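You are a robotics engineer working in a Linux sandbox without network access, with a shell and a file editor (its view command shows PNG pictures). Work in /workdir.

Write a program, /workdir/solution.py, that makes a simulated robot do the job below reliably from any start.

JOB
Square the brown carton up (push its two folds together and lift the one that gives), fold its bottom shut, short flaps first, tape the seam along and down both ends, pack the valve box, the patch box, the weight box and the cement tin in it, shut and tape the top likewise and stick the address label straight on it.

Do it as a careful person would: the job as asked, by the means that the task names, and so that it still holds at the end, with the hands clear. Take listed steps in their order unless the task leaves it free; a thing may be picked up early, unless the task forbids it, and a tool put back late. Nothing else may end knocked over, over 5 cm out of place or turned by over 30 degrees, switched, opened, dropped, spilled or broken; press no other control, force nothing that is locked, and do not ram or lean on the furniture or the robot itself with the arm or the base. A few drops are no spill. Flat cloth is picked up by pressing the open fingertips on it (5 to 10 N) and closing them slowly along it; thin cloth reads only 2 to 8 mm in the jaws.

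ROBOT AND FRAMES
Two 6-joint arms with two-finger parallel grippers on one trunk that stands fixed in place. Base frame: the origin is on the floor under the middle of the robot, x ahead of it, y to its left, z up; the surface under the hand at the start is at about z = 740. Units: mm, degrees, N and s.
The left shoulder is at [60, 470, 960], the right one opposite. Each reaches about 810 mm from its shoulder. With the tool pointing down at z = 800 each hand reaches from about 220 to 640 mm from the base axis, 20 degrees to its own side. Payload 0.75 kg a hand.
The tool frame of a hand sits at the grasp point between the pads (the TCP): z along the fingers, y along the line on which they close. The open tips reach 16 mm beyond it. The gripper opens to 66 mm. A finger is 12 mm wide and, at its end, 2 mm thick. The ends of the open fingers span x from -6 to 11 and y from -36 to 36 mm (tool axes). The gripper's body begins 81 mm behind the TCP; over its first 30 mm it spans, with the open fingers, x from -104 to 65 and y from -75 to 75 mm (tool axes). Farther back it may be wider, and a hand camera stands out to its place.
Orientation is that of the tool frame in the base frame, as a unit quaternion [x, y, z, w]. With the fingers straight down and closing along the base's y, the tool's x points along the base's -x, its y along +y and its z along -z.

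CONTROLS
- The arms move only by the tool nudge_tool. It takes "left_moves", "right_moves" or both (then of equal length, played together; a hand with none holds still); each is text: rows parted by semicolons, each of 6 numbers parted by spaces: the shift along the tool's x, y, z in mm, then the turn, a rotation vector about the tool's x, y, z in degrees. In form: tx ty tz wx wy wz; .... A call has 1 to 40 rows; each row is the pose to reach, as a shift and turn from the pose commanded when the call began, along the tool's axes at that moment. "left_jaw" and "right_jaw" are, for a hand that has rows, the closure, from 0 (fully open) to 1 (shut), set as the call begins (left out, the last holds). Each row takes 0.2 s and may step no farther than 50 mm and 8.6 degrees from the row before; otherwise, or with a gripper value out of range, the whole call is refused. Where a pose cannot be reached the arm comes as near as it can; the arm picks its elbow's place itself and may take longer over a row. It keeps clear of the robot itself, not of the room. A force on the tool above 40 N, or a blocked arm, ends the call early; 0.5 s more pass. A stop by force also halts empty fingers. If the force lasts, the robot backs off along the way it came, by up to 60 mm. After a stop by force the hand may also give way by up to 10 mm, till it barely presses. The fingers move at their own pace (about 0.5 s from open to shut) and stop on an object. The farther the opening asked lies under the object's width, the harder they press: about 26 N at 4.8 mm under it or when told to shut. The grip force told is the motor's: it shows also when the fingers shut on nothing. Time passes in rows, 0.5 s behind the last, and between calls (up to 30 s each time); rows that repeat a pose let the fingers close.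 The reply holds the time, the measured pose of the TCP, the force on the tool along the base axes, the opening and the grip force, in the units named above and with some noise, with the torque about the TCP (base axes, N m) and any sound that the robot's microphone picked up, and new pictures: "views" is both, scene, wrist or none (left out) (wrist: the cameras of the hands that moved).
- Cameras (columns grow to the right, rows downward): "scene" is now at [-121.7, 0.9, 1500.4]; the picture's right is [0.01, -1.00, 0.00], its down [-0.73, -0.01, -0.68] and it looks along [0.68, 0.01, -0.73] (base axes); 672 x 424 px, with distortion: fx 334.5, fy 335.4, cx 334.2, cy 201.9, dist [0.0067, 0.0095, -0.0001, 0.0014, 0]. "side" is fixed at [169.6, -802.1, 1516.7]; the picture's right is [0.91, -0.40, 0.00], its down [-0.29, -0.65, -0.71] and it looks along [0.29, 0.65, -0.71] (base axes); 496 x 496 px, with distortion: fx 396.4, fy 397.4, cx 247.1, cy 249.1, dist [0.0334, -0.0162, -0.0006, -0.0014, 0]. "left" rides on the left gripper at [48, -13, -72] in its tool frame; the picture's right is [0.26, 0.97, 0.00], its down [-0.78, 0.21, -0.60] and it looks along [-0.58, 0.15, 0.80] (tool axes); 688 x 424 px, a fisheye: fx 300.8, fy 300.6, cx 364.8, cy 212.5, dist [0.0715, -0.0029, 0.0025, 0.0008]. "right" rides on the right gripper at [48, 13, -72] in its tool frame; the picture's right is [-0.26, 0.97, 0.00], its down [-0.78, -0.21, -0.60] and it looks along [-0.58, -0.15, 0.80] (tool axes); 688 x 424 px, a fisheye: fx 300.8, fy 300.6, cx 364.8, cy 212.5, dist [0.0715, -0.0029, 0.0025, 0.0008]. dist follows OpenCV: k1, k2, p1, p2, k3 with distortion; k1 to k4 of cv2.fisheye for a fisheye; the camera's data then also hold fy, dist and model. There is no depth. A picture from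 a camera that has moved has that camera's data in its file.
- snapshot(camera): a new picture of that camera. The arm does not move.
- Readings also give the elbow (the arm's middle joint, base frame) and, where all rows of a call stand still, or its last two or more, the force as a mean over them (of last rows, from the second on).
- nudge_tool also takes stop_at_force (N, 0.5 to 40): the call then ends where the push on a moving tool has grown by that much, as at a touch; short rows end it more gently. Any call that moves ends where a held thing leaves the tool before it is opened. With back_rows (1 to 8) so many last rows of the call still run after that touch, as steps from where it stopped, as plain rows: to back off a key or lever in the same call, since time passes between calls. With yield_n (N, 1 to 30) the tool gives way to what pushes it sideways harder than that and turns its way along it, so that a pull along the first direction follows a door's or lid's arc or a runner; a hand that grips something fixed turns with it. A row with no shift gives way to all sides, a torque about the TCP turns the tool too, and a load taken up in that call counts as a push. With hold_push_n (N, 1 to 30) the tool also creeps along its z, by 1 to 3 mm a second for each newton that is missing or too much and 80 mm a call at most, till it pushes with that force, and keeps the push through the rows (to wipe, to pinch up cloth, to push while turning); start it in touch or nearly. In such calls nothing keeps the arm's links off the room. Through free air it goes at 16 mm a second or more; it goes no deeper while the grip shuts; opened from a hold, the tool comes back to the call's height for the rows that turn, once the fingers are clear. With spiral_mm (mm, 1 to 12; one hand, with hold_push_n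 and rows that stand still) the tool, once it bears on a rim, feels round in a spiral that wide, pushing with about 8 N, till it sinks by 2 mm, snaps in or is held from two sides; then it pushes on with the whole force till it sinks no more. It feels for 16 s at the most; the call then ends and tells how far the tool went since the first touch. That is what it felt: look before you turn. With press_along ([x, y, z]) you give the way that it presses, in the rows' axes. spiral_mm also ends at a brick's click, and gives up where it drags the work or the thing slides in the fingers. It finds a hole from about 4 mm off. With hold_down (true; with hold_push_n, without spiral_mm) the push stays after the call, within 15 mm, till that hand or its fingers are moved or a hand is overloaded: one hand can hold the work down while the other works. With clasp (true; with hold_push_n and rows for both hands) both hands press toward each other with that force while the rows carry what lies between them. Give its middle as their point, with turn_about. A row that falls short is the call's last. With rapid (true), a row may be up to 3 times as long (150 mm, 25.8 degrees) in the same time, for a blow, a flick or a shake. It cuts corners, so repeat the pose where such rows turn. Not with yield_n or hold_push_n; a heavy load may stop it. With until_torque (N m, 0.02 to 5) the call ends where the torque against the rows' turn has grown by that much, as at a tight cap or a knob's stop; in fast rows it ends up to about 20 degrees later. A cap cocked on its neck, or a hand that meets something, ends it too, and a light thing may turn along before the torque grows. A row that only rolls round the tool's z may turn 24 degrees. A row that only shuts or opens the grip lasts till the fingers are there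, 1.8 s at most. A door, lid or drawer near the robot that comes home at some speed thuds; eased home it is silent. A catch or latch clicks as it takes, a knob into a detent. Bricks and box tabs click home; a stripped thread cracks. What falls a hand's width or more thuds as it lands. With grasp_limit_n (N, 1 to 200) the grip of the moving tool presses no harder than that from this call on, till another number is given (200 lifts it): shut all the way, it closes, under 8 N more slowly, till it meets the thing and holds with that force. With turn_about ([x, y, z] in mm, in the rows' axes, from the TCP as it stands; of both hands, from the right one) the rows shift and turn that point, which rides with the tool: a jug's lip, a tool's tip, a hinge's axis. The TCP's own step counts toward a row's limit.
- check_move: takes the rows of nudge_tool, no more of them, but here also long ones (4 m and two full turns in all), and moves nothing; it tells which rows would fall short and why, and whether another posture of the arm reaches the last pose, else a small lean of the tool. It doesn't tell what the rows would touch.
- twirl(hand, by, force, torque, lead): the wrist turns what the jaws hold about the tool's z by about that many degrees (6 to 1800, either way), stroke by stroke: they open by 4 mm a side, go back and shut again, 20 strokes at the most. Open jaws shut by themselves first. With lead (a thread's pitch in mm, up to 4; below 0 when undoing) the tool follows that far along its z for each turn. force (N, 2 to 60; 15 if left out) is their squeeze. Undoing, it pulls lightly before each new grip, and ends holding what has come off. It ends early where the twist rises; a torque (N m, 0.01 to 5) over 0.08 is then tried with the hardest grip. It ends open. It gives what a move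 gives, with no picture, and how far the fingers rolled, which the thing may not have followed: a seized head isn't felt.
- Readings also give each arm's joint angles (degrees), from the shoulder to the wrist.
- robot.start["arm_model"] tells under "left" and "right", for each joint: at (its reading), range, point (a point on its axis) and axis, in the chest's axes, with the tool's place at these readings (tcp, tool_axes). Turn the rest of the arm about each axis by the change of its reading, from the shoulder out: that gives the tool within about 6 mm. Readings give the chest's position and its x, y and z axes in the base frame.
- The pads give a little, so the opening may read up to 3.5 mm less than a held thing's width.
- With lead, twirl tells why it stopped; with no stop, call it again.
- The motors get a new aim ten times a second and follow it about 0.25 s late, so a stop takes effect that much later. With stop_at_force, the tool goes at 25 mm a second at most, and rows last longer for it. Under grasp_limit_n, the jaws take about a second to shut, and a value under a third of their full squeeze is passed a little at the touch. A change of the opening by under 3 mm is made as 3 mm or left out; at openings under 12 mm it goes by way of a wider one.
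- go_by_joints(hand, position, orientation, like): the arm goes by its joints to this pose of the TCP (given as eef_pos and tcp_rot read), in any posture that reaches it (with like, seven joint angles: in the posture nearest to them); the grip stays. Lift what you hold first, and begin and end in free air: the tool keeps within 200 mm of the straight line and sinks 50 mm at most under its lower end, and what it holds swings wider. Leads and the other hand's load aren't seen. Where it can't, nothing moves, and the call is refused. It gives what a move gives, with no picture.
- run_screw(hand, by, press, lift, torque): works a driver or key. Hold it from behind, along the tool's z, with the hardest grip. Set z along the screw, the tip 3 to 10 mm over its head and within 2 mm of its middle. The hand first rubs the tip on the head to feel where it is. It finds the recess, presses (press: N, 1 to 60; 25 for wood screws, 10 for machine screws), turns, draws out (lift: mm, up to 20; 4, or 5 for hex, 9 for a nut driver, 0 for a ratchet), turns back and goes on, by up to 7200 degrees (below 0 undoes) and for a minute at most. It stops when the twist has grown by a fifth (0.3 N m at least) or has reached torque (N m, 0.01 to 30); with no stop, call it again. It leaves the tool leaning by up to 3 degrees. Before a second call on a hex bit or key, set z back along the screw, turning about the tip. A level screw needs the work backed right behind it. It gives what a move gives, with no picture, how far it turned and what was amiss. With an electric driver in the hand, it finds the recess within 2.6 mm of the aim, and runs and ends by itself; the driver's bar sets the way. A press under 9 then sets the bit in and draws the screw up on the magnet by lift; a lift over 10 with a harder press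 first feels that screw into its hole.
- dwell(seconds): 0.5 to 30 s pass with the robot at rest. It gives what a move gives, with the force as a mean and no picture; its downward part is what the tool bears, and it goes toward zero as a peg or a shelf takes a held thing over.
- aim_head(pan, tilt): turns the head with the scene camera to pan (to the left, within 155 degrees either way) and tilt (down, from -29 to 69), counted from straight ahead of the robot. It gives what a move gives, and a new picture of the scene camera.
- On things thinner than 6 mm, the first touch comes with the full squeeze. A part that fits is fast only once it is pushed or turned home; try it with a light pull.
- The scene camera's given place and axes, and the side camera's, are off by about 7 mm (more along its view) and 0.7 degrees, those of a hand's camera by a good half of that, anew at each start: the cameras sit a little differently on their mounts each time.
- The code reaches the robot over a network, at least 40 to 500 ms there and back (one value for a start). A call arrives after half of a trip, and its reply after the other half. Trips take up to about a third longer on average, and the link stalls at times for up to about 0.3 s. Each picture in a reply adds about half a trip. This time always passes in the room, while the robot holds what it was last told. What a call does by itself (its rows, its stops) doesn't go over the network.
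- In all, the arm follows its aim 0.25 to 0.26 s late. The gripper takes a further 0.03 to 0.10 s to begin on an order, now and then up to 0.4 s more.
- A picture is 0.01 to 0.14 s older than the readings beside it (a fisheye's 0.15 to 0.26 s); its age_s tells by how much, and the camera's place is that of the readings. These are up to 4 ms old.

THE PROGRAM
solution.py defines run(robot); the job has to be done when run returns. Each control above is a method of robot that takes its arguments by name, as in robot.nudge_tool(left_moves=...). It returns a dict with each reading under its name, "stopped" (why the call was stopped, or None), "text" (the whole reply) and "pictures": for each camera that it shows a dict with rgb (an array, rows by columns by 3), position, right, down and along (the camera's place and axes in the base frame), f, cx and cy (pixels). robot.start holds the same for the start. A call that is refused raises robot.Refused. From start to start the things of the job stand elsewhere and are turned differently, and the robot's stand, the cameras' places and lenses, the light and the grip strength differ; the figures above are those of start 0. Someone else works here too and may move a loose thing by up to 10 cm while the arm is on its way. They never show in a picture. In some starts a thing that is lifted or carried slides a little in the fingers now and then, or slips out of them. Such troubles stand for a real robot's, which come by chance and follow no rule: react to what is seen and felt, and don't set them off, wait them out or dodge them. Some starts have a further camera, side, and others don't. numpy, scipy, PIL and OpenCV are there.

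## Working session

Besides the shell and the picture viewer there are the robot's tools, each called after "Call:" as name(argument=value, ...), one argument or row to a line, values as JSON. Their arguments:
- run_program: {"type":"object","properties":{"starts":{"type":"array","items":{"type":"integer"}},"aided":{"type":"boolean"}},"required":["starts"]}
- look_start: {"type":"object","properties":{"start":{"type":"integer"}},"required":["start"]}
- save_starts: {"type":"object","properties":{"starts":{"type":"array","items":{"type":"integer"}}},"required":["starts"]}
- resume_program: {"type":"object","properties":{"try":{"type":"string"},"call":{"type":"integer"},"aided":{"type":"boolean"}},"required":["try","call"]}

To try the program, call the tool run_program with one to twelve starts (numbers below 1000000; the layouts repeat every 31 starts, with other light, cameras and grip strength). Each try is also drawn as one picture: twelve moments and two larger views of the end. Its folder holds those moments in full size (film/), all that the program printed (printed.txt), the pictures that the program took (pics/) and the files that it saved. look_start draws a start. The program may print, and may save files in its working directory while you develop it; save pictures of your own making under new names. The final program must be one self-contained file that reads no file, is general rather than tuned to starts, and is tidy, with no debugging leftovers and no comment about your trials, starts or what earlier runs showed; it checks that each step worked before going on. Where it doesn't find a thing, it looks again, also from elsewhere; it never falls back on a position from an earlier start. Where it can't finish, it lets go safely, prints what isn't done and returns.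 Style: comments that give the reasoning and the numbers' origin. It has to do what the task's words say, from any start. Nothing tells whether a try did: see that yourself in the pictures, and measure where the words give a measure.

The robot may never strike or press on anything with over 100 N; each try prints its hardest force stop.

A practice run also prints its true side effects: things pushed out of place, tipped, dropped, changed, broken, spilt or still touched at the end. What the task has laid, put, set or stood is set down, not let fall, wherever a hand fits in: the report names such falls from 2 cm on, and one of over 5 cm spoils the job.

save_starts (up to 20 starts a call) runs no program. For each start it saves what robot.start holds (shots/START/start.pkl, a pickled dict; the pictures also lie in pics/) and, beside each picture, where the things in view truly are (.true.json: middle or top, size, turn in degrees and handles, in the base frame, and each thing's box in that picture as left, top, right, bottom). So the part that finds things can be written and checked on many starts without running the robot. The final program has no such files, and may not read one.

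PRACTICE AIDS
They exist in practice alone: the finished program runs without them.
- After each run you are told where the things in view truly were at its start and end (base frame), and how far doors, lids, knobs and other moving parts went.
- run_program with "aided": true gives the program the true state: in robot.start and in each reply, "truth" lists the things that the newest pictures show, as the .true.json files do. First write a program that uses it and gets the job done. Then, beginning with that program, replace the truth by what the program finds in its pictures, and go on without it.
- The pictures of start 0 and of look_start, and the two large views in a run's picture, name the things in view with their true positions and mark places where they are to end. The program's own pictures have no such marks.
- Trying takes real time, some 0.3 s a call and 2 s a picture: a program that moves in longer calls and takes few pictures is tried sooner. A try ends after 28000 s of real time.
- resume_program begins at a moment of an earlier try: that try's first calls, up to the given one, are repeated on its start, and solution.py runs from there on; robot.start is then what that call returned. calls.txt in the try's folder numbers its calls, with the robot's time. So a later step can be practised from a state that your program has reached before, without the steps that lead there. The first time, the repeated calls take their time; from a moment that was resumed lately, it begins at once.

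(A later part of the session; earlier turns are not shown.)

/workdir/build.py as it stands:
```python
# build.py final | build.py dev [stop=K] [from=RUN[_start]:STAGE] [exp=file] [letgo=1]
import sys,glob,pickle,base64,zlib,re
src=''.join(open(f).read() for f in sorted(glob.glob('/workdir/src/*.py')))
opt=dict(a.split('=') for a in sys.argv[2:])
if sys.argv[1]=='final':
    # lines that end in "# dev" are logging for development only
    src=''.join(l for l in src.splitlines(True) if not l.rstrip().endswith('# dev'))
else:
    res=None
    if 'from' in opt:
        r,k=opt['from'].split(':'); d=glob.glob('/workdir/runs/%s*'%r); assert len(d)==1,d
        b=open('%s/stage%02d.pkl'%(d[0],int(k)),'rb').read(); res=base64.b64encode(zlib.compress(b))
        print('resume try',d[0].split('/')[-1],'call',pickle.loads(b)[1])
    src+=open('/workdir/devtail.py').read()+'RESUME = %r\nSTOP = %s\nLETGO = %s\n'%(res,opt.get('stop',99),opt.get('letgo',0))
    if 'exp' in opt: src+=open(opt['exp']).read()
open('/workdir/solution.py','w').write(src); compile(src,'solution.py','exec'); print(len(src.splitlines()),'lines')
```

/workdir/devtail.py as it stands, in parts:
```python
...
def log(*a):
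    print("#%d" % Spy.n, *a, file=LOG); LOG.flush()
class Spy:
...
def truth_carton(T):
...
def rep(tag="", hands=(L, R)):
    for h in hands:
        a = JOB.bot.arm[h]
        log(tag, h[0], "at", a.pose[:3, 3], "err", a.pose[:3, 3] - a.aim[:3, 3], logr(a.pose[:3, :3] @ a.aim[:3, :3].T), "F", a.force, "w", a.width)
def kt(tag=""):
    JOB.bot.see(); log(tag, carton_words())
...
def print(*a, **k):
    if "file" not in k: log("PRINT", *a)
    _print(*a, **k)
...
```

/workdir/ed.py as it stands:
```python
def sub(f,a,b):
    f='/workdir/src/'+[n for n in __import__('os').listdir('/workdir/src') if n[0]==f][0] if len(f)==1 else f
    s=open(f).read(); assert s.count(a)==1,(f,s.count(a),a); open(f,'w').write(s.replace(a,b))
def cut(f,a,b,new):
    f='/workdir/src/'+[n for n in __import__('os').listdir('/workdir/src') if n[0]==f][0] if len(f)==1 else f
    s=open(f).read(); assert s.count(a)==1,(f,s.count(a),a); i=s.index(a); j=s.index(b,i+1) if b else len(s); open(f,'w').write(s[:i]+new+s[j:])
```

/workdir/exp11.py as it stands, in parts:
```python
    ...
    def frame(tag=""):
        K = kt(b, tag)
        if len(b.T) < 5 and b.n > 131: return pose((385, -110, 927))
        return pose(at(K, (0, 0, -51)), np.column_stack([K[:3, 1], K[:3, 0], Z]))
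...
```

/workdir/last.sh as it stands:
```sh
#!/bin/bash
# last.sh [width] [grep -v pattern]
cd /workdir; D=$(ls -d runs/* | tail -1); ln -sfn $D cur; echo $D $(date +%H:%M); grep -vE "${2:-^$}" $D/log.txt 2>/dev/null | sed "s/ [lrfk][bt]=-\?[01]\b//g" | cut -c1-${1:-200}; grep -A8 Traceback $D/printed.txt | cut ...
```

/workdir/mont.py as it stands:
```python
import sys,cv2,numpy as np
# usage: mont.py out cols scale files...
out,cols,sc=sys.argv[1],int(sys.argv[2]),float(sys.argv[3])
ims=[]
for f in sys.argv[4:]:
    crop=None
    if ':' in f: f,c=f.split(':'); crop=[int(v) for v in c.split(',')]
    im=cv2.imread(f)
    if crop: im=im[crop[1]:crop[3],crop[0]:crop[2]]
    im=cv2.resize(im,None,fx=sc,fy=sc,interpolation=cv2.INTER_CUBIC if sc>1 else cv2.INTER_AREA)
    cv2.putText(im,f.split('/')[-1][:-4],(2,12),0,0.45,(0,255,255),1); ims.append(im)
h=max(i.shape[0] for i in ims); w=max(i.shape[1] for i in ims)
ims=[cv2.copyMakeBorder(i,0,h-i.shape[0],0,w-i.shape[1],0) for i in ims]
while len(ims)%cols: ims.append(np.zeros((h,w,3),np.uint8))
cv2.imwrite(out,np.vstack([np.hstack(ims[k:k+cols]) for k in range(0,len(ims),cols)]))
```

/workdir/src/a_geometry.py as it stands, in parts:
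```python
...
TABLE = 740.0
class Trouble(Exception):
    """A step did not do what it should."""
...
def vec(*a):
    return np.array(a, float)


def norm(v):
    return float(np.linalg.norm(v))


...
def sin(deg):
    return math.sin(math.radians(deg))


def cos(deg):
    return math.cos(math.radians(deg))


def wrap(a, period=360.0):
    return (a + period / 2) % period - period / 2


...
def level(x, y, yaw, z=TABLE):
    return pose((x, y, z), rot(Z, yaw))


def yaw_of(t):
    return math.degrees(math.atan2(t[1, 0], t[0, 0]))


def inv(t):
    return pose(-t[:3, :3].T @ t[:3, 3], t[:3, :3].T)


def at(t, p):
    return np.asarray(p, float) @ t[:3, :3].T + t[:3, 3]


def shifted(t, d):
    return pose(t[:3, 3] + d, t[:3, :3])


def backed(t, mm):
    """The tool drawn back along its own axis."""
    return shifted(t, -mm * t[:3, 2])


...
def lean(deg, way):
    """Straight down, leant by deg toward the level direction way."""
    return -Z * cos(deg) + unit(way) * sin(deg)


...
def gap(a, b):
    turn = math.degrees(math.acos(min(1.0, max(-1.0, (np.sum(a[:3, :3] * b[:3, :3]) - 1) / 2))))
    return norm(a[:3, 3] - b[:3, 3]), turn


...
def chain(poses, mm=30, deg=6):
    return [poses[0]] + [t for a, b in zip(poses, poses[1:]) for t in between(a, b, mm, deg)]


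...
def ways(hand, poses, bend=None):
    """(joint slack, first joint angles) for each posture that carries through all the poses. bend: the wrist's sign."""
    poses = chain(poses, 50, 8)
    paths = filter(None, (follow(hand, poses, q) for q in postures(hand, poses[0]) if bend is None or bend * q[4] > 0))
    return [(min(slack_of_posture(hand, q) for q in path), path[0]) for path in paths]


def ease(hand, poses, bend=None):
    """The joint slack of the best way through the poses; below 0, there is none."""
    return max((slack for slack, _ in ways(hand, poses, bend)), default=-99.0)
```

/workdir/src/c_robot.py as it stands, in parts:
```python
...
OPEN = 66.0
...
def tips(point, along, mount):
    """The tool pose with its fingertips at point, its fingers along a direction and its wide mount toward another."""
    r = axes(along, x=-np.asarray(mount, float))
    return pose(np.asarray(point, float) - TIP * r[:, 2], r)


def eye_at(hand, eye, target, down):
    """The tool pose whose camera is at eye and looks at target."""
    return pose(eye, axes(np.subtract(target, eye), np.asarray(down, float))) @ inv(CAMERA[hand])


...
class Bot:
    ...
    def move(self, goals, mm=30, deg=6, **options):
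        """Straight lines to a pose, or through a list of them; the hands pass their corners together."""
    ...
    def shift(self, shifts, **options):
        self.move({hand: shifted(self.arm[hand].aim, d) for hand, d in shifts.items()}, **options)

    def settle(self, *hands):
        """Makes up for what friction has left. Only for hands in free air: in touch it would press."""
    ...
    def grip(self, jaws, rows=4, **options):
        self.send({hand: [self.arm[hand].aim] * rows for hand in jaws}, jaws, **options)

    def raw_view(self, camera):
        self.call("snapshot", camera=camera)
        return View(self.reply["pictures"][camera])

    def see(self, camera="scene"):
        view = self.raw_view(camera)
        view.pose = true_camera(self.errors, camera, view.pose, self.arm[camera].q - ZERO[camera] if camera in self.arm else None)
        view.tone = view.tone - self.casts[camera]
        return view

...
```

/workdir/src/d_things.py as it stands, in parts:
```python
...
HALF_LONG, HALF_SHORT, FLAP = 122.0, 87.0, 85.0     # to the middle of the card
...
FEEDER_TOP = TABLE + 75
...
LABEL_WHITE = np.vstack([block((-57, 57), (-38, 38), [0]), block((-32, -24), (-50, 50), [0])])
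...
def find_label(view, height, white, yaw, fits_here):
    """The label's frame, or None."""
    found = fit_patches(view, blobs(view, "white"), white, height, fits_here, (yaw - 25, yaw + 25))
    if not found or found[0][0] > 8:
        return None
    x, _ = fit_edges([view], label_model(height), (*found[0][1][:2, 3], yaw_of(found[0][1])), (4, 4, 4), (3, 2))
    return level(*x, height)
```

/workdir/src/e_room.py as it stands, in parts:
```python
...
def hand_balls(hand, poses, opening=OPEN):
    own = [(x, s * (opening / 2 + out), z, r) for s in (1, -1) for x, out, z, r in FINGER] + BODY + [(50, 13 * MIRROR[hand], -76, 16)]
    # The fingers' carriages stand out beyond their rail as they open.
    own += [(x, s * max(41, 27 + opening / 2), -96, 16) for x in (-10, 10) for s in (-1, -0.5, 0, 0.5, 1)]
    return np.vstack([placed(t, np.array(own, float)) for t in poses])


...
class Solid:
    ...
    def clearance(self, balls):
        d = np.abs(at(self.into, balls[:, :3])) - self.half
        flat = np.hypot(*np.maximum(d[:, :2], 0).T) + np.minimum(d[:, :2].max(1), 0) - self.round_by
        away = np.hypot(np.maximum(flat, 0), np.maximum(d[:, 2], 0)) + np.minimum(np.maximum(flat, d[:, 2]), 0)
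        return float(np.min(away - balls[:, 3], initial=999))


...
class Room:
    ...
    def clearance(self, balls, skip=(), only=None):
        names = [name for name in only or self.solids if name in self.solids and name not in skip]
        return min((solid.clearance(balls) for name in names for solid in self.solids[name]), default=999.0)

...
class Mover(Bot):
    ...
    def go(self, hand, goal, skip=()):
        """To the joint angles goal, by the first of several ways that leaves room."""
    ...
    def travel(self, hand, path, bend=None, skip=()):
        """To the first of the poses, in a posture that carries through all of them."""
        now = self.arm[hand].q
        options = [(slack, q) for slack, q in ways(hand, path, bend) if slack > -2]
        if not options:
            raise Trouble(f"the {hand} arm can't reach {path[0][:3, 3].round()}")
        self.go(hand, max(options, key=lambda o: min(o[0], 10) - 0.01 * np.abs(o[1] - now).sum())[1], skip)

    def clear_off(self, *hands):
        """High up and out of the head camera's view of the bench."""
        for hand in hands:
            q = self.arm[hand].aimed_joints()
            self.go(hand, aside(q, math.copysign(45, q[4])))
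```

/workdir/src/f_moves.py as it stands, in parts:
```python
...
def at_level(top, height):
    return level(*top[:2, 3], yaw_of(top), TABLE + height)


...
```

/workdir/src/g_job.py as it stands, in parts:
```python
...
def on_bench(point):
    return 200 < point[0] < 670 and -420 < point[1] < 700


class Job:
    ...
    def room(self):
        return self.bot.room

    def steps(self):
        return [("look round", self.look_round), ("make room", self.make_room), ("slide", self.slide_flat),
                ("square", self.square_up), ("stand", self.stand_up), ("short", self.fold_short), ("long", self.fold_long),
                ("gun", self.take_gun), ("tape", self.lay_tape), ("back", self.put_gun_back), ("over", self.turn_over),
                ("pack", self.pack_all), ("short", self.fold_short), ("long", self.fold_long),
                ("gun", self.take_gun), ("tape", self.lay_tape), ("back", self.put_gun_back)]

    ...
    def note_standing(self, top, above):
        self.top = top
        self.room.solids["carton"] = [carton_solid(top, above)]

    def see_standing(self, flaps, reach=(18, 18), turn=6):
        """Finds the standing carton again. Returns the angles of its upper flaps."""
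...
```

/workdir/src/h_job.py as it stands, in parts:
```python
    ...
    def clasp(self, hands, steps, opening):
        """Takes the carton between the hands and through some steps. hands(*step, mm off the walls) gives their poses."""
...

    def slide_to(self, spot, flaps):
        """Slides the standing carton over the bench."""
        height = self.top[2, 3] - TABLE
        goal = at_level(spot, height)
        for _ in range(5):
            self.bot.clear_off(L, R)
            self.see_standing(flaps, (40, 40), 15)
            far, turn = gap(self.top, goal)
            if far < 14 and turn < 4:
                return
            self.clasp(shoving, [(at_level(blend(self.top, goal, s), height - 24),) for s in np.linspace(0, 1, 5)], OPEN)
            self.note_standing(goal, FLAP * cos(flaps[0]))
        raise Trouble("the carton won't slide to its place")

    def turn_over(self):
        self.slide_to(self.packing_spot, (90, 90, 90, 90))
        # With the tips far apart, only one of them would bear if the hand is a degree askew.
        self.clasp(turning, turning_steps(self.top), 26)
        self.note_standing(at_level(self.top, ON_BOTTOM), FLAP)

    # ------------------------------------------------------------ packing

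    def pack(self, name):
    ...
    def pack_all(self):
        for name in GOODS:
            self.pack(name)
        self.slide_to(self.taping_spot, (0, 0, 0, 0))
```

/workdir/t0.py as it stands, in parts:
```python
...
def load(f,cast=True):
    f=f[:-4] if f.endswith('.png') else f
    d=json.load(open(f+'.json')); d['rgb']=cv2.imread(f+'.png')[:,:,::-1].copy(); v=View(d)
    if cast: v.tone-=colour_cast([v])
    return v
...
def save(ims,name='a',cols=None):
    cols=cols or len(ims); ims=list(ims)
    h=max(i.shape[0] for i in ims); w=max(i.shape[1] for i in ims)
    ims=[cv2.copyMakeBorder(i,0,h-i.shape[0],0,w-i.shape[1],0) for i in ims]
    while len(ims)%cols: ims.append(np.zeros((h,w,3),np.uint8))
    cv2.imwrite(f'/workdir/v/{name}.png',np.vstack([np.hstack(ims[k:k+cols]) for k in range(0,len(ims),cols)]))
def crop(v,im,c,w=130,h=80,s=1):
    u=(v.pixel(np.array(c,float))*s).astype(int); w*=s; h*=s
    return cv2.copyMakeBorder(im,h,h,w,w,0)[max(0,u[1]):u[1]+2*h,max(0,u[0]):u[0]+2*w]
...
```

```bash
cd /workdir && cat > /tmp/e1.py <<'EOF'
from ed import *
cut('h','    def slide_to(','    def turn_over(','''    def slide_to(self, spot, flaps):
        """Slides the standing carton over the bench."""
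        height = self.top[2, 3] - TABLE
        goal = at_level(spot, height)
        for slides in range(5):
            self.bot.clear_off(L, R)
            self.see_standing(flaps, (40, 40), 15)
            far, turn = gap(self.top, goal)
            if far < 14 + 5 * slides and turn < 4 + slides:
                return
            route = [self.top, goal]
            # The tips can't hold the full carton sideways; so it is first turned the way that it is to go.
            if far > 50:
                way = (goal - self.top)[:3, 3]
                heading = np.clip(wrap(math.degrees(math.atan2(-way[0], way[1])), 180), 8, 40)
                route[1:1] = [level(*frame[:2, 3], heading, frame[2, 3]) for frame in route]
            self.clasp(shoving, [(at_level(frame, height - 24),) for frame in chain(route, 40, 10)], OPEN)
            self.note_standing(goal, FLAP * cos(flaps[0]))
        raise Trouble("the carton won't slide to its place")

''')
sub('h','''            self.pack(name)
        self.slide_to(''','''            self.pack(name)

    def slide_back(self):
        self.slide_to(''')
sub('g','("pack", self.pack_all), ','("pack", self.pack_all), ("slide", self.slide_back), ')
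EOF
python3 /tmp/e1.py; python3 build.py dev from=090:11
```

```text
resume try 090_start0 call 280
2089 lines
```

Call:
resume_program(
  try="090_start0",
  call=280,
  aided=true,
)

```text
start 0: the program ran to its end; ended at 1037 s after 229 calls; force stops 0; side effects: none; picture: runs/091_start0/film.png
truly, at the start (base frame, mm): brown carton middle [440.0, -215.0, 742.0], turned -90.0 degrees; valve box middle [290.0, -31.0, 761.0], turned -102.0 degrees; brown carton inside top [395.0, -215.0, 828.0], turned -90.0 degrees; patch box middle [338.0, 147.0, 756.0], turned -21.0 degrees; weight box middle [435.0, 77.0, 757.0], turned 72.0 degrees; cement tin middle [445.0, 0.0, 766.0], turned -90.0 degrees; address label middle [555.0, 30.0, 815.0], turned -90.0 degrees; brown carton back wall middle [440.0, -385.0, 752.0], turned to 178.0 degrees (shut 90.0, open 0.0); brown carton back top flap middle [534.0, -385.0, 752.0], turned to 0.0 degrees (shut 90.0, open 0.0); brown carton right wall middle [440.0, -420.0, 745.0], turned to 2.0 degrees (shut 90.0, open 0.0); brown carton right top flap middle [530.0, -420.0, 745.0], turned to -0.0 degrees (shut 90.0, open 0.0); brown carton back bottom flap middle [346.0, -385.0, 752.0], turned to 0.0 degrees (shut 90.0, open 0.0); brown carton front top flap middle [534.0, -215.0, 742.0], turned to 0.0 degrees (shut 90.0, open 0.0); brown carton right bottom flap middle [350.0, -420.0, 745.0], turned to -0.0 degrees (shut 90.0, open 0.0); brown carton left wall middle [440.0, -180.0, 749.0], turned to 2.0 degrees (shut 90.0, open 0.0); brown carton left top flap middle [530.0, -180.0, 749.0], turned to 0.0 degrees (shut 90.0, open 0.0)
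truly, at the end (base frame, mm): brown carton middle [450.0, -117.0, 792.0], turned -51.0 degrees; valve box middle [452.0, -186.0, 768.0], turned -57.0 degrees; brown carton inside top [382.0, -171.0, 748.0], turned -51.0 degrees; weight box middle [327.0, -157.0, 764.0], turned 123.0 degrees; cement tin middle [388.0, -235.0, 773.0], turned -47.0 degrees; address label middle [555.0, 30.0, 815.0], turned -90.0 degrees; brown carton right top flap middle [431.0, -235.0, 839.0], turned to 90.0 degrees (shut 90.0, open 0.0); brown carton back top flap middle [350.0, -201.0, 843.0], turned to 90.2 degrees (shut 90.0, open 0.0); brown carton right wall middle [459.0, -268.0, 792.0], turned to 88.7 degrees (shut 90.0, open 0.0); brown carton front top flap middle [416.0, -144.0, 843.0], turned to 90.3 degrees (shut 90.0, open 0.0)
truly, parts that move: brown carton back wall turns from 90 (shut) to 0 (open) degrees: 178 at the start, 45 to 178 on the way, 91.3 at the end; brown carton back top flap turns from 90 (shut) to 0 (open) degrees: 0 at the start, 0 to 90.3 on the way, 90.2 at the end; brown carton right wall turns from 90 (shut) to 0 (open) degrees: 2 at the start, 2 to 135 on the way, 88.7 at the end; brown carton right top flap turns from 90 (shut) to 0 (open) degrees: -0 at the start, -0 to 116.7 on the way, 90 at the end; brown carton back bottom flap turns from 90 (shut) to 0 (open) degrees: 0 at the start, 0 to 90.3 on the way, 90 at the end; brown carton front top flap turns from 90 (shut) to 0 (open) degrees: 0 at the start, -0.8 to 90.3 on the way, 90.3 at the end; brown carton right bottom flap turns from 90 (shut) to 0 (open) degrees: -0 at the start, -0 to 122.6 on the way, 89.7 at the end; brown carton left wall turns from 90 (shut) to 0 (open) degrees: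 2 at the start, 2 to 135 on the way, 88.7 at the end
```

```bash
cd /workdir && ./last.sh 150 "give|good|gripped|put l|box|tin" | sed "s/ [lrfk]b=[0-9]*//g" | tail -90
```

```text
runs/091_start0 06:41
#283 standing [349.7 -56.9  18.1   1.2   2.6  -2.6  -0.9   1.3] 0.60 no carton in truth
#305 standing [351.  -57.1  18.1   1.3   2.2  -2.2  -0.1   1. ] 0.59 no carton in truth
#330 standing [351.7 -57.2  18.1   1.4   1.9  -2.    0.3   0.7] 0.59 no carton in truth
#350 standing [351.2 -57.7  18.1   1.1   1.9  -1.9  -0.2   1.4] 0.58 no carton in truth
#367 === done 11 pack_all cpu 3 t None
#370 standing [350.6 -57.6  18.2   0.8   2.3  -2.   -0.5   2. ] 0.55 no carton in truth
#382 carried K [ 381.5 -175.5  792.3] yaw 37.6 l_z -0.00 h_z 1.00 th 89
#382  l at [289.  -81.4 826.5] err [-3.8 -0.9 -1.2] [ 0.3  0.3 -0.6] F [-5.4 15.3  6. ] w 0.0
#382  r at [ 468.  -291.1  824.6] err [ 4.1 -6.6 -0.9] [-0.4 -0.3 -0.8] F [-12.7  -5.1   4.5] w 66.0
#386 standing [ 388.7 -179.3   37.5    0.7    1.    -0.    -1.1   -1.2] 0.58 K [ 381.3 -175.3  792. ] yaw 38.2 l_z 0.00 h_z 1.00 th 90
#386 === done 12 slide_back cpu 1 t None
#392 short K [ 381.5 -175.5  792.3] yaw 37.6 l_z 0.00 h_z 1.00 th 89 lt=109 rt=116
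#392  l at [ 344.1 -120.3  835.1] err [ 2.6 -2.5 10. ] [-1.2 -0.3  0.2] F [ 2.2 -4.5  6.9] w 66.0
#392  r at [ 435.3 -234.1  829.3] err [-0.6  6.6  4.2] [0.9 0.1 0.1] F [-12.1  -0.6  10.2] w 66.0
#397 standing [ 387.3 -179.5   37.5    0.3   55.9   73.3   -1.6   -0.8] 0.62 K [ 381.5 -175.5  792. ] yaw 37.6 l_z -0.00 h_z 1.00 th 89 lt=67 rt=70
#397 === done 13 fold_short cpu 1 t None
#405 wedged K [ 382.  -175.   792.4] yaw 38.0 l_z 0.00 h_z 1.00 th 89 lt=94 rt=98
#405  r at [ 388.6 -177.9  826. ] err [-0.5  0.3  0.2] [-0.1  0.3 -0.6] F [2.9 1.5 6. ] w 48.0
#407 pinch l at [386.1 -38.1 907.4] err [-0.7 -2.  -1.6] [ 0.2 -0.5 -0.3] F [-7.2 11.2  4.7] w 2.5
#409 55 K [ 381.4 -175.3  792.3] yaw 38.0 l_z -0.00 h_z 1.00 th 89 lt=95 rt=99 ft=52
#409  l at [346.6 -68.5 882.4] err [2.7 0.6 1.6] [-0.8  0.6  0.7] F [-4.  14.9  9.3] w 2.8
#409  r at [ 388.4 -178.   824.9] err [-0.6  0.1 -0.9] [-0.1  0.3 -0.5] F [ 1.  -1.3  4.5] w 48.5
#413 80 K [ 380.9 -175.2  792.3] yaw 38.3 l_z 0.00 h_z 1.00 th 89 lt=89 rt=88 ft=75
#413  l at [337.1 -75.1 858.1] err [1.9 0.6 3.6] [-1.   0.9  0.5] F [-1.5  8.8  7.7] w 2.8
#416 near K [ 383.  -174.4  792.3] yaw 38.5 l_z 0.00 h_z 1.00 th 89 lt=89 rt=89 ft=77 kt=77
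#416  l at [338.1 -75.  857.4] err [2.8 0.7 2.9] [-0.9  0.7  0.8] F [0.2 4.8 6. ] w 2.5
#416  r at [ 351.9 -133.3  874.7] err [0.  1.2 7.5] [ 0.5 -0.3 -0. ] F [-10.6 -11.7  12.1] w 66.0
#419 over K [ 383.  -174.5  792.2] yaw 38.5 l_z 0.00 h_z 1.00 th 89 lt=89 rt=88 ft=77 kt=44
#419  r at [ 378.3 -244.8  917.8] err [-0.2  1.7  0.3] [-0.1 -0.   0.1] F [-11.1  -6.6  -2.3] w 66.0
#423 hand over K [ 383.  -172.7  792.2] yaw 38.5 l_z -0.00 h_z 1.00 th 89 lt=89 rt=89 ft=70 kt=68
#423  l at [339.7 -72.5 869.3] err [ 0.7  0.3 -0.5] [ 0.5 -0.2  0. ] F [  3.5  -8.5 -11.1] w 21.8
#423  r at [ 415.1 -216.3  881.6] err [1.5 3.3 3.5] [ 0.4 -0.4 -0.1] F [-4.8 -4.6  7.1] w 66.0
#426 shut K [ 383.  -172.7  792.2] yaw 38.5 l_z -0.00 h_z 1.00 th 89 lt=90 rt=90 ft=88 kt=90
#426  r at [ 419.2 -214.   862.6] err [ 2.8  3.4 13.8] [ 1.4 -1.3  0.1] F [ 4.3  0.9 25. ] w 65.8
#433 held K [ 383.  -172.5  792.2] yaw 38.5 l_z -0.00 h_z 1.00 th 89 lt=90 rt=90 ft=90 kt=90
#433  l at [ 370.4 -161.5  856.4] err [ 2.8 -7.5 33.1] [-2.4 -1.8 -0.8] F [-3.9 10.2 18.4] w 65.5
#433  r at [ 418.7 -213.7  862.5] err [ 2.3  3.7 13.8] [ 1.6 -1.4  0.1] F [ 0.7  0.  22.4] w 66.0
#435 alone K [ 382.9 -172.5  792.3] yaw 38.4 l_z 0.00 h_z 1.00 th 89 lt=90 rt=90 ft=90 kt=90
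#435  l at [ 371.6 -161.1  855.9] err [ 4.  -7.2 32.6] [-2.4 -1.7 -0.7] F [-2.5  8.1 17.5] w 65.5
#436 === done 14 fold_long cpu 1 t None
#438 standing [ 388.5 -176.5   38.7    0.6   94.1   93.    91.2   88.5] 0.65 K [ 383.  -172.5  792.4] yaw 38.4 l_z -0.00 h_z 1.00 th 89 fb
#441 gun right [ 610.7 -658.3  769. ] 7
#450 held [  48.4   -0.6 -194.9  -11.6] 0.79 w 21.8 roller [-152.7 -496.   -22.4]
#450 === done 15 take_gun cpu 1 t None
#454 held [  48.5   -1.4 -194.7  -12.5] 0.80 w 21.8 roller [  -4.  -202.    10.5]
#455 [-146.  -26.  153.] lag [-1.5  2.2 -6.2] 21.8
#458 held [  47.5   -1.2 -194.2  -12.1] 0.80 w 21.8 roller [  -4.6 -145.2  -28.9]
#460 [-135.  -26.  153.] lag [-1.3 -1.3 -7.3] 21.8
#461 [-132.5  -26.   153. ] lag [-1.6 -3.3 -5.5] 22.0
#462 nudge_tool  heard: rip
#462 [-130.  -26.  153.] lag [-1.8 -5.4 -5. ] 21.8 rip
#463 [-132.5   -6.   153. ] lag [-1.1 -2.8 -5.5] 21.8
#464 nudge_tool  heard: rip
#464 [-130.   -6.  153.] lag [-1.4 -5.  -5.4] 21.8 rip
#465 [-113.   35.   90.] lag [-0.7  1.3 -8. ] 21.8
#468 held [  48.8   -2.2 -195.   -12.5] 0.77 w 21.8 roller [   2.1 -116.4   30.3]
#469 [-113.   14.   90.] lag [-1.3  0.8 -2.3] 21.8
#470 [-113.   12.   90.] lag [-0.5  0.5 -0.1] 22.0
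#471 [-113.   10.   90.] lag [0.7 0.  2. ] 21.8
#472 nudge_tool  heard: rip
#472 [-113.    8.   90.] lag [ 1.3 -0.4  3.5] 22.0 rip
#473 nudge_tool  heard: rip, rip
#473 [-35.   4.  90.] lag [-1.1 -1.6  7.7] 21.8 rip rip
#478 nudge_tool  heard: rip, rip, rip, rip
#478 [110.   4.  90.] lag [ 0.6 -2.   7.6] 21.8 rip rip rip rip
#479 [146.  20.  55.] lag [-3.1  1.4 -6.3] 21.8
#480 [146.  -6.  12.] lag [-2.3 -0.6 -6.7] 21.8
#483 held [  48.4   -1.5 -196.3  -12.6] 0.76 w 21.8 roller [ -1.  146.5  -8.6]
#485 [135.  -6.  12.] lag [ 0.   0.7 -5.5] 21.8
#486 nudge_tool  heard: rip
#486 [132.5  -6.   12. ] lag [-0.4  2.2 -4. ] 22.0 rip
#487 [135. -26.  12.] lag [1.2 2.3 6.6] 21.8
#488 [132.5 -26.   12. ] lag [1.  4.  6.8] 21.8
#489 [130. -26.  12.] lag [0.4 5.3 5.9] 21.8
#490 [127.5 -26.   12. ] lag [-0.2  6.5  7. ] 21.8
#491 [125. -26.  12.] lag [-0.7  6.1  6.3] 22.0
#492 nudge_tool  heard: rip
#492 [122.5 -26.   12. ] lag [-1.3  7.3  6.9] 22.0 rip
#493 taped K [ 382.9 -172.5  792.3] yaw 38.4 l_z 0.00 h_z 1.00 th 89 lt=90 rt=90 ft=90 kt=90
#494 nudge_tool  heard: snap
#494 [160. 110.  70.] lag [-0.4  0.7 -8.5] 22.0 snap
#498 tape K [ 383.2 -172.6  792. ] yaw 38.4 l_z -0.00 h_z 1.00 th 89 rt=90 ft=90 kt=90
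#499 === done 16 lay_tape cpu 4 t None
#501 held [  48.9   -0.7 -195.2  -12.8] 0.81 w 22.0 roller [  -2.  -200.2  113.1]
#505 laid r at [ 415.7 -649.9  764.5] err [2.8 0.4 8.2] [-0.4 -1.1  0.3] F [-6.3  3.2 21. ] w 22.0
#509 gun scene [ 607.7 -656.2  769. ] 8
#509 gun moved [3.7 0.7]
#509 === done 17 put_gun_back cpu 1 t None
```

```bash
cd /workdir; ls cur/film; ls cur/s49* cur/s50*|grep png; python3 mont.py v/a.png 2 1.4 cur/s509_scene.png:230,130,560,350 cur/s499_right.png:180,0,560,240
```

```text
00_0s.png
01_75s.png
02_129s.png
03_217s.png
04_347s.png
05_544s.png
06_709s.png
07_804s.png
08_857s.png
09_885s.png
10_956s.png
11_1037s.png
cur/s493_scene.png
cur/s498_scene.png
cur/s499_right.png
cur/s501_right.png
cur/s509_scene.png
```

View /workdir/v/a.png

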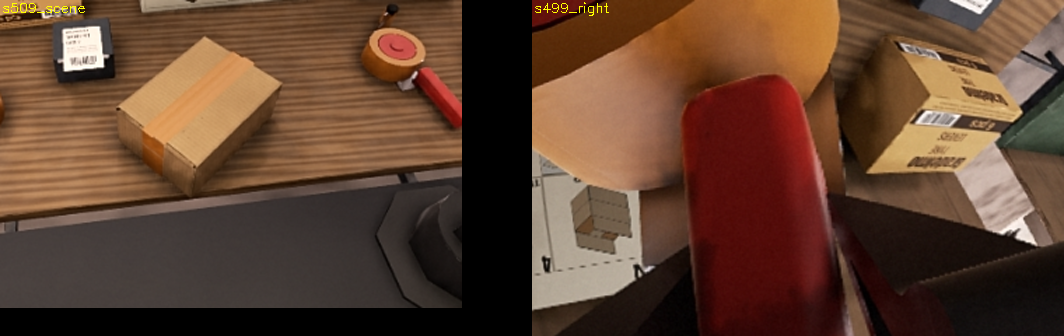

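```bash
cd /workdir && python3 -c "
from PIL import Image
im=Image.open('cur/film.png'); print(im.size); w,h=im.size; im.crop((0,int(h*0.56),w,h)).save('v/a.png')
import pickle
T=pickle.load(open('cur/truth509.pkl','rb'))
for k,t in T.items():
    if 'label' in k or 'goal' in k or 'tape' in k or 'feed' in k: print(t)
print(list(T))
"
```

```text
(1280, 1000)
{'name': 'address label', 'centre': [555.0, 30.0, 815.0], 'size': [76.0, 114.0, 0.0], 'yaw': -90.0, 'tilt': 0, 'foot_top_z': [814.0, 816.0]}
['brown carton', 'valve box', 'brown carton inside', 'weight box', 'cement tin', 'address label', 'brown carton right top flap', 'brown carton back top flap', 'brown carton right wall', 'brown carton front top flap']
```

View /workdir/v/a.png

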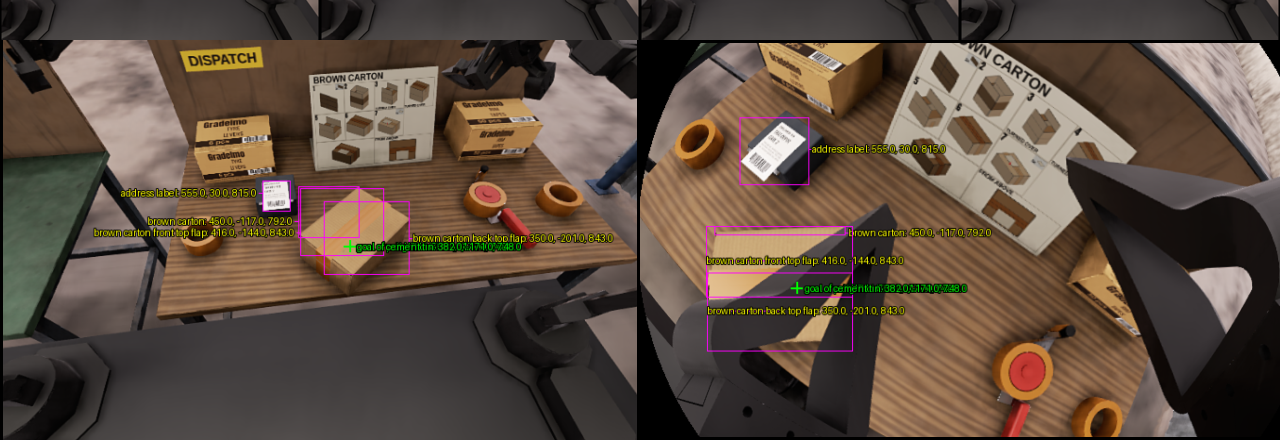

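```bash
cd /workdir && cat > x_l1.py <<'EOF'

def on_label(slant, twist=0, depth=15):
    way = vec(cos(twist), sin(twist), 0)
    return tips((depth - 57, 0, 0), lean(90 - slant, way), np.cross(Z, way))

def lab():
    t = Spy.T.get("address label")
    return t and (vec(*t["centre"]), t["size"], t["yaw"], t["tilt"], t.get("foot_top_z"))

def experiment(J):
    bot = J.bot; arm = bot.arm[L]
    bot.clear_off(L, R)
    J.see_standing((90, 90, 90, 90))
    J.label = find_label(bot.see(), FEEDER_TOP, LABEL_WHITE, 0, lambda p: p[0] > 400 and on_bench(p))
    log("label", J.label[:3, 3], yaw_of(J.label), lab())
    for slant in (15, 25, 35):
        for tw in (0, -15, -30, 15):
            tool = J.label @ on_label(slant, tw)
            log(slant, tw, "room %.0f" % J.room.clearance(hand_balls(L, [backed(tool, d) for d in (0, 20, 50)], 26), skip=("feeder",)), [(round(s), int(np.sign(q[4]))) for s, q in ways(L, [backed(tool, 50), tool, shifted(tool, 120 * Z)])])
    tool = J.label @ on_label(25, -10)
    eye = eye_at(R, at(J.label, (-20, -190, 70)), at(J.label, (-20, 0, 10)), -Z)
    for d in (-Z, Z, X, -X): log(ease(R, [eye_at(R, at(J.label, (-20, -190, 110)), at(J.label, (-20, 0, 10)), d)]))
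    eye = max((eye_at(R, at(J.label, (-20, -190, 110)), at(J.label, (-20, 0, 10)), d) for d in (-Z, Z, X, -X)), key=lambda t: ease(R, [t]))
    bot.travel(R, [eye])
    bot.grip({L: 30}, 1)
    bot.travel(L, [shifted(backed(tool, 50), 50 * Z), backed(tool, 50), tool, shifted(tool, 120 * Z)])
    bot.grip({L: 30}, 2)
    v = bot.see(L)
    f = find_label(v, FEEDER_TOP, LABEL_WHITE, yaw_of(J.label), lambda p: norm(p[:2] - J.label[:2, 3]) < 60)
    log("wrist", f is not None and (f[:3, 3], yaw_of(f)))
    if f is not None: J.label = f
    tool = J.label @ on_label(25, -10)
    bot.move({L: backed(tool, 30)}); bot.settle(L)
    bot.move({L: tool}, mm=8); bot.settle(L)
    rep("at", [L]); bot.see(R); bot.see(L)
    bot.grip({L: 0}, 6, grasp_limit_n=200)
    rep("shut", [L]); bot.see(R); log(lab())
    for d in ((0, 0, 10), (0, 0, 25), (5, 0, 45), (10, 0, 75), (10, 0, 120)):
        bot.move({L: shifted(tool, J.label[:3, :3] @ d)}, mm=6, rest=2)
        rep(str(d), [L]); bot.see(R); log(lab())
    bot.see(L); bot.see()
EOF
python3 build.py dev from=091:18 exp=x_l1.py
```

```text
resume try 091_start0 call 509
2130 lines
```

Call:
resume_program(
  try="091_start0",
  call=509,
  aided=true,
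)

```text
start 0: the program ran to its end; ended at 1072 s after 31 calls; force stops 0; side effects: depot label is still touched; depot carton front top is still touched; picture: runs/092_start0/film.png
truly, at the start (base frame, mm): brown carton middle [440.0, -215.0, 742.0], turned -90.0 degrees; valve box middle [290.0, -31.0, 761.0], turned -102.0 degrees; brown carton inside top [395.0, -215.0, 828.0], turned -90.0 degrees; patch box middle [338.0, 147.0, 756.0], turned -21.0 degrees; weight box middle [435.0, 77.0, 757.0], turned 72.0 degrees; cement tin middle [445.0, 0.0, 766.0], turned -90.0 degrees; address label middle [555.0, 30.0, 815.0], turned -90.0 degrees; brown carton back wall middle [440.0, -385.0, 752.0], turned to 178.0 degrees (shut 90.0, open 0.0); brown carton back top flap middle [534.0, -385.0, 752.0], turned to 0.0 degrees (shut 90.0, open 0.0); brown carton right wall middle [440.0, -420.0, 745.0], turned to 2.0 degrees (shut 90.0, open 0.0); brown carton right top flap middle [530.0, -420.0, 745.0], turned to -0.0 degrees (shut 90.0, open 0.0); brown carton back bottom flap middle [346.0, -385.0, 752.0], turned to 0.0 degrees (shut 90.0, open 0.0); brown carton front top flap middle [534.0, -215.0, 742.0], turned to 0.0 degrees (shut 90.0, open 0.0); brown carton right bottom flap middle [350.0, -420.0, 745.0], turned to -0.0 degrees (shut 90.0, open 0.0); brown carton left wall middle [440.0, -180.0, 749.0], turned to 2.0 degrees (shut 90.0, open 0.0); brown carton left top flap middle [530.0, -180.0, 749.0], turned to 0.0 degrees (shut 90.0, open 0.0)
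truly, at the end (base frame, mm): brown carton middle [450.0, -117.0, 792.0], turned -51.0 degrees; valve box middle [451.0, -186.0, 768.0], turned -57.0 degrees; brown carton inside top [382.0, -171.0, 748.0], turned -51.0 degrees; cement tin middle [388.0, -235.0, 773.0], turned -47.0 degrees; address label middle [556.0, 32.0, 909.0], turned -92.0 degrees; brown carton front top flap middle [416.0, -144.0, 843.0], turned to 90.2 degrees (shut 90.0, open 0.0); label feeder middle [581.0, 30.0, 777.0], turned -90.0 degrees; brown carton right top flap middle [431.0, -235.0, 839.0], turned to 89.9 degrees (shut 90.0, open 0.0); brown carton left top flap middle [334.0, -111.0, 839.0], turned to 89.9 degrees (shut 90.0, open 0.0); brown carton right wall middle [459.0, -268.0, 792.0], turned to 88.7 degrees (shut 90.0, open 0.0); brown carton back top flap middle [350.0, -201.0, 843.0], turned to 90.1 degrees (shut 90.0, open 0.0); brown carton left bottom flap middle [334.0, -111.0, 745.0], turned to 89.7 degrees (shut 90.0, open 0.0); brown carton left wall middle [307.0, -77.0, 792.0], turned to 88.7 degrees (shut 90.0, open 0.0); brown carton back wall middle [316.0, -228.0, 792.0], turned to 91.3 degrees (shut 90.0, open 0.0); spare tape roll middle [470.0, 250.0, 764.0], turned -90.0 degrees; sealed stock box middle [800.0, 150.0, 805.0], turned -88.0 degrees
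truly, parts that move: brown carton back wall turns from 90 (shut) to 0 (open) degrees: 178 at the start, 91.3 to 178 on the way, 91.3 at the end; brown carton back top flap turns from 90 (shut) to 0 (open) degrees: 0 at the start, 0 to 90.3 on the way, 90.1 at the end; brown carton right wall turns from 90 (shut) to 0 (open) degrees: 2 at the start, 2 to 88.7 on the way, 88.7 at the end; brown carton right top flap turns from 90 (shut) to 0 (open) degrees: -0 at the start, -0 to 116.7 on the way, 89.9 at the end; brown carton back bottom flap turns from 90 (shut) to 0 (open) degrees: 0 at the start, 0 to 90.2 on the way, 90 at the end; brown carton front top flap turns from 90 (shut) to 0 (open) degrees: 0 at the start, 0 to 90.3 on the way, 90.2 at the end; brown carton right bottom flap turns from 90 (shut) to 0 (open) degrees: -0 at the start, -0 to 89.9 on the way, 89.7 at the end; brown carton left wall turns from 90 (shut) to 0 (open) degrees: 2 at the start, 2 to 88.7 on the way, 88.7 at the end
```

```bash
cd /workdir && ./last.sh 150; python3 mont.py v/a.png 4 0.55 cur/s*_right.png cur/s*_left.png
```

```text
runs/092_start0 06:53
#512 standing [ 388.7 -176.8   38.6    0.2   82.3   81.9   89.    79.1] 0.52 K [ 383.2 -172.5  792. ] yaw 38.4 l_z -0.00 h_z 1.00 th 89 rt=90 ft=90 kt
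#513 label [562.   26.6 815. ] -0.23115479889944465 (array([555.,  30., 815.]), [76.0, 114.0, 0.0], -90.0, 0, [814.0, 816.0])
#513 15 0 room -14 [(12, 1), (12, -1)]
#513 15 -15 room 12 [(18, 1), (18, -1)]
#513 15 -30 room 41 [(21, 1), (21, -1)]
#513 15 15 room -32 [(2, 1), (2, -1)]
#513 25 0 room -1 [(3, 1), (16, -1)]
#513 25 -15 room 14 [(8, 1), (22, -1)]
#513 25 -30 room 41 [(13, 1), (13, -1)]
#513 25 15 room -16 [(-1, 1), (6, -1)]
#513 35 0 room 18 [(18, -1)]
#513 35 -15 room 28 [(24, -1)]
#513 35 -30 room 44 [(9, -1)]
#513 35 15 room -6 [(9, -1)]
#513 9.017516238194588
#513 19.83304480474864
#513 -99.0
#513 20.414429567016178
#520 wrist (array([564. ,  26.2, 815. ]), 0.2653506588879586)
#524 at l at [508.7  28.3 821.8] err [ 1.  -0.1  0. ] [-0.2  0.2  0.1] F [-7.4 11.5  6.5] w 30.0
#527 shut l at [510.1  27.3 828.5] err [ 2.4 -1.2  6.7] [-0.7 -0.6  0.5] F [-8.9  8.7  9.2] w 1.0
#528 (array([556.,  30., 822.]), [76.0, 114.0, 0.0], -90.0, 0, [815.0, 828.0])
#529 (0, 0, 10) l at [509.1  30.1 830.9] err [ 1.4  1.6 -0.9] [-0.   0.1  0.2] F [  8.7 -13.9 -10.4] w 0.0
#530 (array([556.,  31., 825.]), [76.0, 114.0, 0.0], -92.0, 3, [815.0, 834.0])
#531 (0, 0, 25) l at [509.2  28.9 843. ] err [ 1.5  0.5 -3.8] [ 0.3  0.3 -0.1] F [  8.6 -12.5  -8.9] w 0.0
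#532 (array([555.,  31., 831.]), [76.0, 114.0, 0.0], -92.0, 14, [815.0, 847.0])
#533 (5, 0, 45) l at [514.1  26.5 864.8] err [ 1.4 -2.  -2. ] [0.3 0.4 0.1] F [-0.8 -1.6 -9. ] w 0.0
#534 (array([556.,  29., 842.]), [76.0, 114.0, 0.0], -92.0, 28, [815.0, 868.0])
#535 (10, 0, 75) l at [519.   26.5 893.9] err [ 1.3 -2.  -2.9] [ 0.3  0.5 -0. ] F [-0.1 -1.2 -7.6] w 0.0
#536 (array([556.,  30., 862.]), [76.0, 114.0, 0.0], -92.0, 39, [826.0, 898.0])
#537 (10, 0, 120) l at [519.3  28.2 941.5] err [ 1.6 -0.3 -0.3] [-0.   0.4  0.2] F [ 0.9  0.6 -7. ] w 0.0
#538 (array([556.,  32., 909.]), [76.0, 114.0, 0.0], -92.0, 39, [873.0, 944.0])
```

View /workdir/v/a.png

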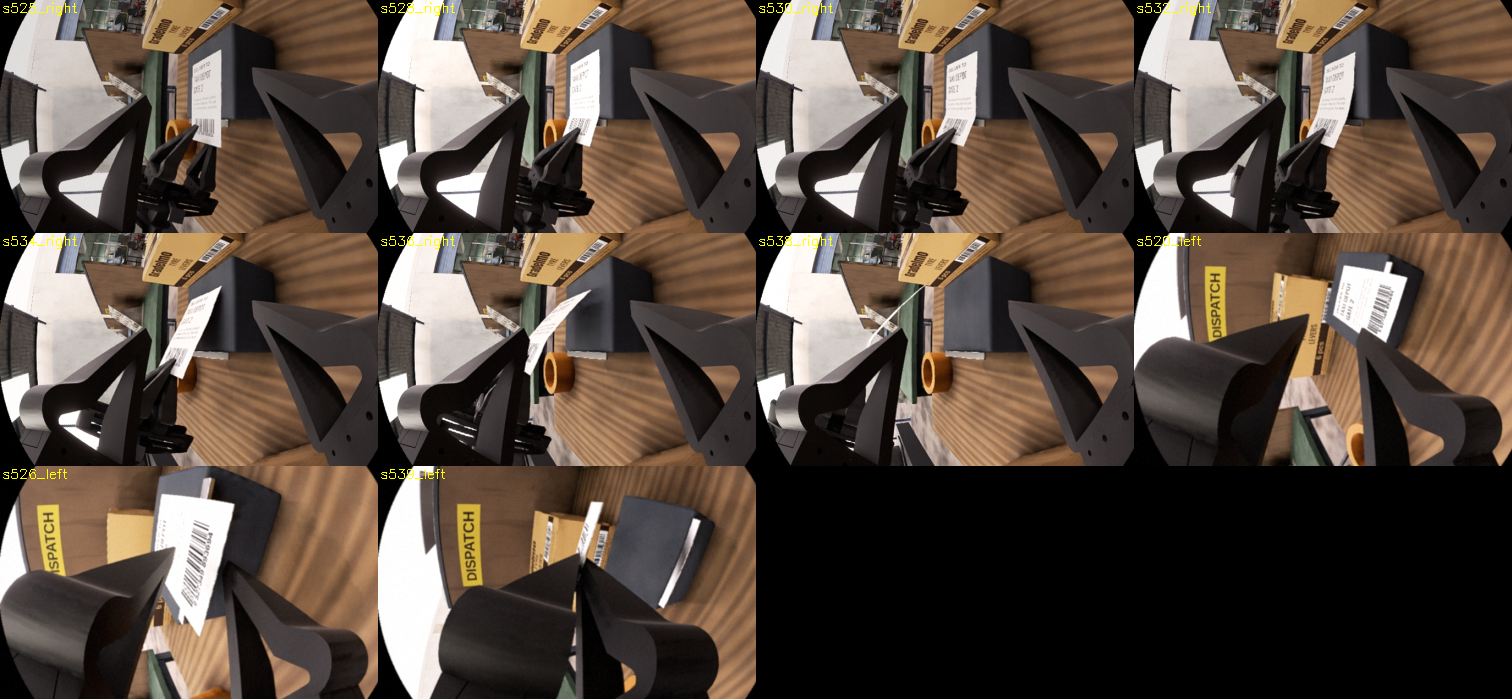

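```bash
cd /workdir; cat > x_l2.py <<'EOF'

def on_label(slant, twist=0, depth=15):
    way = vec(cos(twist), sin(twist), 0)
    return tips((depth - 57, 0, 0), lean(90 - slant, way), np.cross(Z, way))

def lab():
    t = Spy.T.get("address label")
    K, _ = truth_carton(Spy.T)
    return t and (at(inv(JOB.top), t["centre"]), t["size"], "yaw", wrap(t["yaw"] - yaw_of(JOB.top), 180), t["tilt"], t.get("foot_top_z"))

def experiment(J):
    bot = J.bot; arm = bot.arm[L]; top = J.top
    bot.shift({R: 80 * Z})
    goal = top @ level(42, 0, -90, 2)
    def laying(a): return goal @ shifted(on_label(27, -10), vec(99 - 99 * cos(a), 0, 99 * sin(a)))
    def pressing(along, h): return top @ tips((42, along, 2 + h), lean(20, Y), Y)
    path = [shifted(laying(40), 25 * Z)] + [laying(a) for a in (40, 30, 20, 10, 4)]
    log(ease(L, path), ease(R, [pressing(-45, 60), pressing(-45, 0), pressing(50, 0)]))
    eye = max((eye_at(R, at(top, (230, -90, 90)), at(top, (42, 0, 10)), d) for d in (-Z, Z, X, -X, Y, -Y)), key=lambda t: ease(R, [t]))
    log(ease(R, [eye]))
    bot.clear_off(R)
    bot.travel(L, path)
    bot.settle(L); bot.grip({L: 0}, 2); bot.see(); log(lab())
    for p in path[1:]:
        bot.move({L: p}, mm=5, rest=2); rep("", [L]); bot.see(); log(lab())
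    bot.see(L); bot.raw_view("side")
    bot.grip({R: 40}, 1)
    bot.travel(R, [pressing(-45, 60), pressing(-45, 0), pressing(50, 0)])
    bot.settle(R); bot.grip({R: 40}, 2); bot.see(R)
    bot.move({R: pressing(-45, -8)}, mm=6, rest=2); rep("press", [R]); bot.see(R); log(lab())
    bot.move({R: pressing(-5, -8)}, mm=6, rest=2); rep("wipe", [R]); bot.see(R); log(lab()); kt()
    bot.move({L: shifted(path[-1], 5 * Z)}, jaws={L: 14}, rest=3); bot.see(R); log(lab())
    bot.move({L: shifted(path[-1], 7 * Z + 35 * top[:3, 1])}, mm=5, rest=2); bot.see(R); log(lab())
    bot.shift({L: 80 * Z + 30 * top[:3, 1]}); bot.see(R); log(lab())
    bot.move({R: pressing(50, -8)}, mm=6, rest=2); rep("wipe", [R]); log(lab())
    bot.move({R: [pressing(50, 60), pressing(-45, 60)]}, rest=2); bot.see(R)
    bot.clear_off(L, R); kt(); log(lab())
EOF
python3 build.py dev from=092:99 exp=x_l2.py
```

```text
resume try 092_start0 call 540
2126 lines
```

Call:
resume_program(
  try="092_start0",
  call=540,
  aided=true,
)

```text
start 0: the program ran to its end; ended at 1077 s after 2 calls; force stops 0; side effects: depot label is still touched; picture: runs/093_start0/film.png
truly, at the start (base frame, mm): brown carton middle [440.0, -215.0, 742.0], turned -90.0 degrees; valve box middle [290.0, -31.0, 761.0], turned -102.0 degrees; brown carton inside top [395.0, -215.0, 828.0], turned -90.0 degrees; patch box middle [338.0, 147.0, 756.0], turned -21.0 degrees; weight box middle [435.0, 77.0, 757.0], turned 72.0 degrees; cement tin middle [445.0, 0.0, 766.0], turned -90.0 degrees; address label middle [555.0, 30.0, 815.0], turned -90.0 degrees; brown carton back wall middle [440.0, -385.0, 752.0], turned to 178.0 degrees (shut 90.0, open 0.0); brown carton back top flap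 middle [534.0, -385.0, 752.0], turned to 0.0 degrees (shut 90.0, open 0.0); brown carton right wall middle [440.0, -420.0, 745.0], turned to 2.0 degrees (shut 90.0, open 0.0); brown carton right top flap middle [530.0, -420.0, 745.0], turned to -0.0 degrees (shut 90.0, open 0.0); brown carton back bottom flap middle [346.0, -385.0, 752.0], turned to 0.0 degrees (shut 90.0, open 0.0); brown carton front top flap middle [534.0, -215.0, 742.0], turned to 0.0 degrees (shut 90.0, open 0.0); brown carton right bottom flap middle [350.0, -420.0, 745.0], turned to -0.0 degrees (shut 90.0, open 0.0); brown carton left wall middle [440.0, -180.0, 749.0], turned to 2.0 degrees (shut 90.0, open 0.0); brown carton left top flap middle [530.0, -180.0, 749.0], turned to 0.0 degrees (shut 90.0, open 0.0)
truly, at the end (base frame, mm): address label middle [557.0, 31.0, 912.0], turned -92.0 degrees; label feeder middle [581.0, 30.0, 777.0], turned -90.0 degrees; brown carton front top flap middle [415.0, -144.0, 843.0], turned to 90.2 degrees (shut 90.0, open 0.0); brown carton left top flap middle [334.0, -111.0, 839.0], turned to 89.9 degrees (shut 90.0, open 0.0); brown carton left wall middle [307.0, -77.0, 792.0], turned to 88.7 degrees (shut 90.0, open 0.0); spare tape roll middle [470.0, 250.0, 764.0], turned -90.0 degrees; brown carton right top flap middle [431.0, -235.0, 839.0], turned to 89.9 degrees (shut 90.0, open 0.0); brown carton back top flap middle [349.0, -201.0, 843.0], turned to 90.1 degrees (shut 90.0, open 0.0); sealed stock box middle [800.0, 150.0, 805.0], turned -88.0 degrees; brown carton right wall middle [458.0, -268.0, 792.0], turned to 88.7 degrees (shut 90.0, open 0.0); brown carton back wall middle [315.0, -228.0, 792.0], turned to 91.3 degrees (shut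 90.0, open 0.0)
truly, parts that move: brown carton back wall turns from 90 (shut) to 0 (open) degrees: 178 at the start, 91.3 to 178 on the way, 91.3 at the end; brown carton back top flap turns from 90 (shut) to 0 (open) degrees: 0 at the start, 0 to 90.2 on the way, 90.1 at the end; brown carton right wall turns from 90 (shut) to 0 (open) degrees: 2 at the start, 2 to 88.7 on the way, 88.7 at the end; brown carton right top flap turns from 90 (shut) to 0 (open) degrees: -0 at the start, -0 to 90 on the way, 89.9 at the end; brown carton back bottom flap turns from 90 (shut) to 0 (open) degrees: 0 at the start, 0 to 0 on the way, 0 at the end; brown carton front top flap turns from 90 (shut) to 0 (open) degrees: 0 at the start, 0 to 90.3 on the way, 90.2 at the end; brown carton right bottom flap turns from 90 (shut) to 0 (open) degrees: -0 at the start, -0 to -0 on the way, -0 at the end; brown carton left wall turns from 90 (shut) to 0 (open) degrees: 2 at the start, 2 to 88.7 on the way, 88.7 at the end
```

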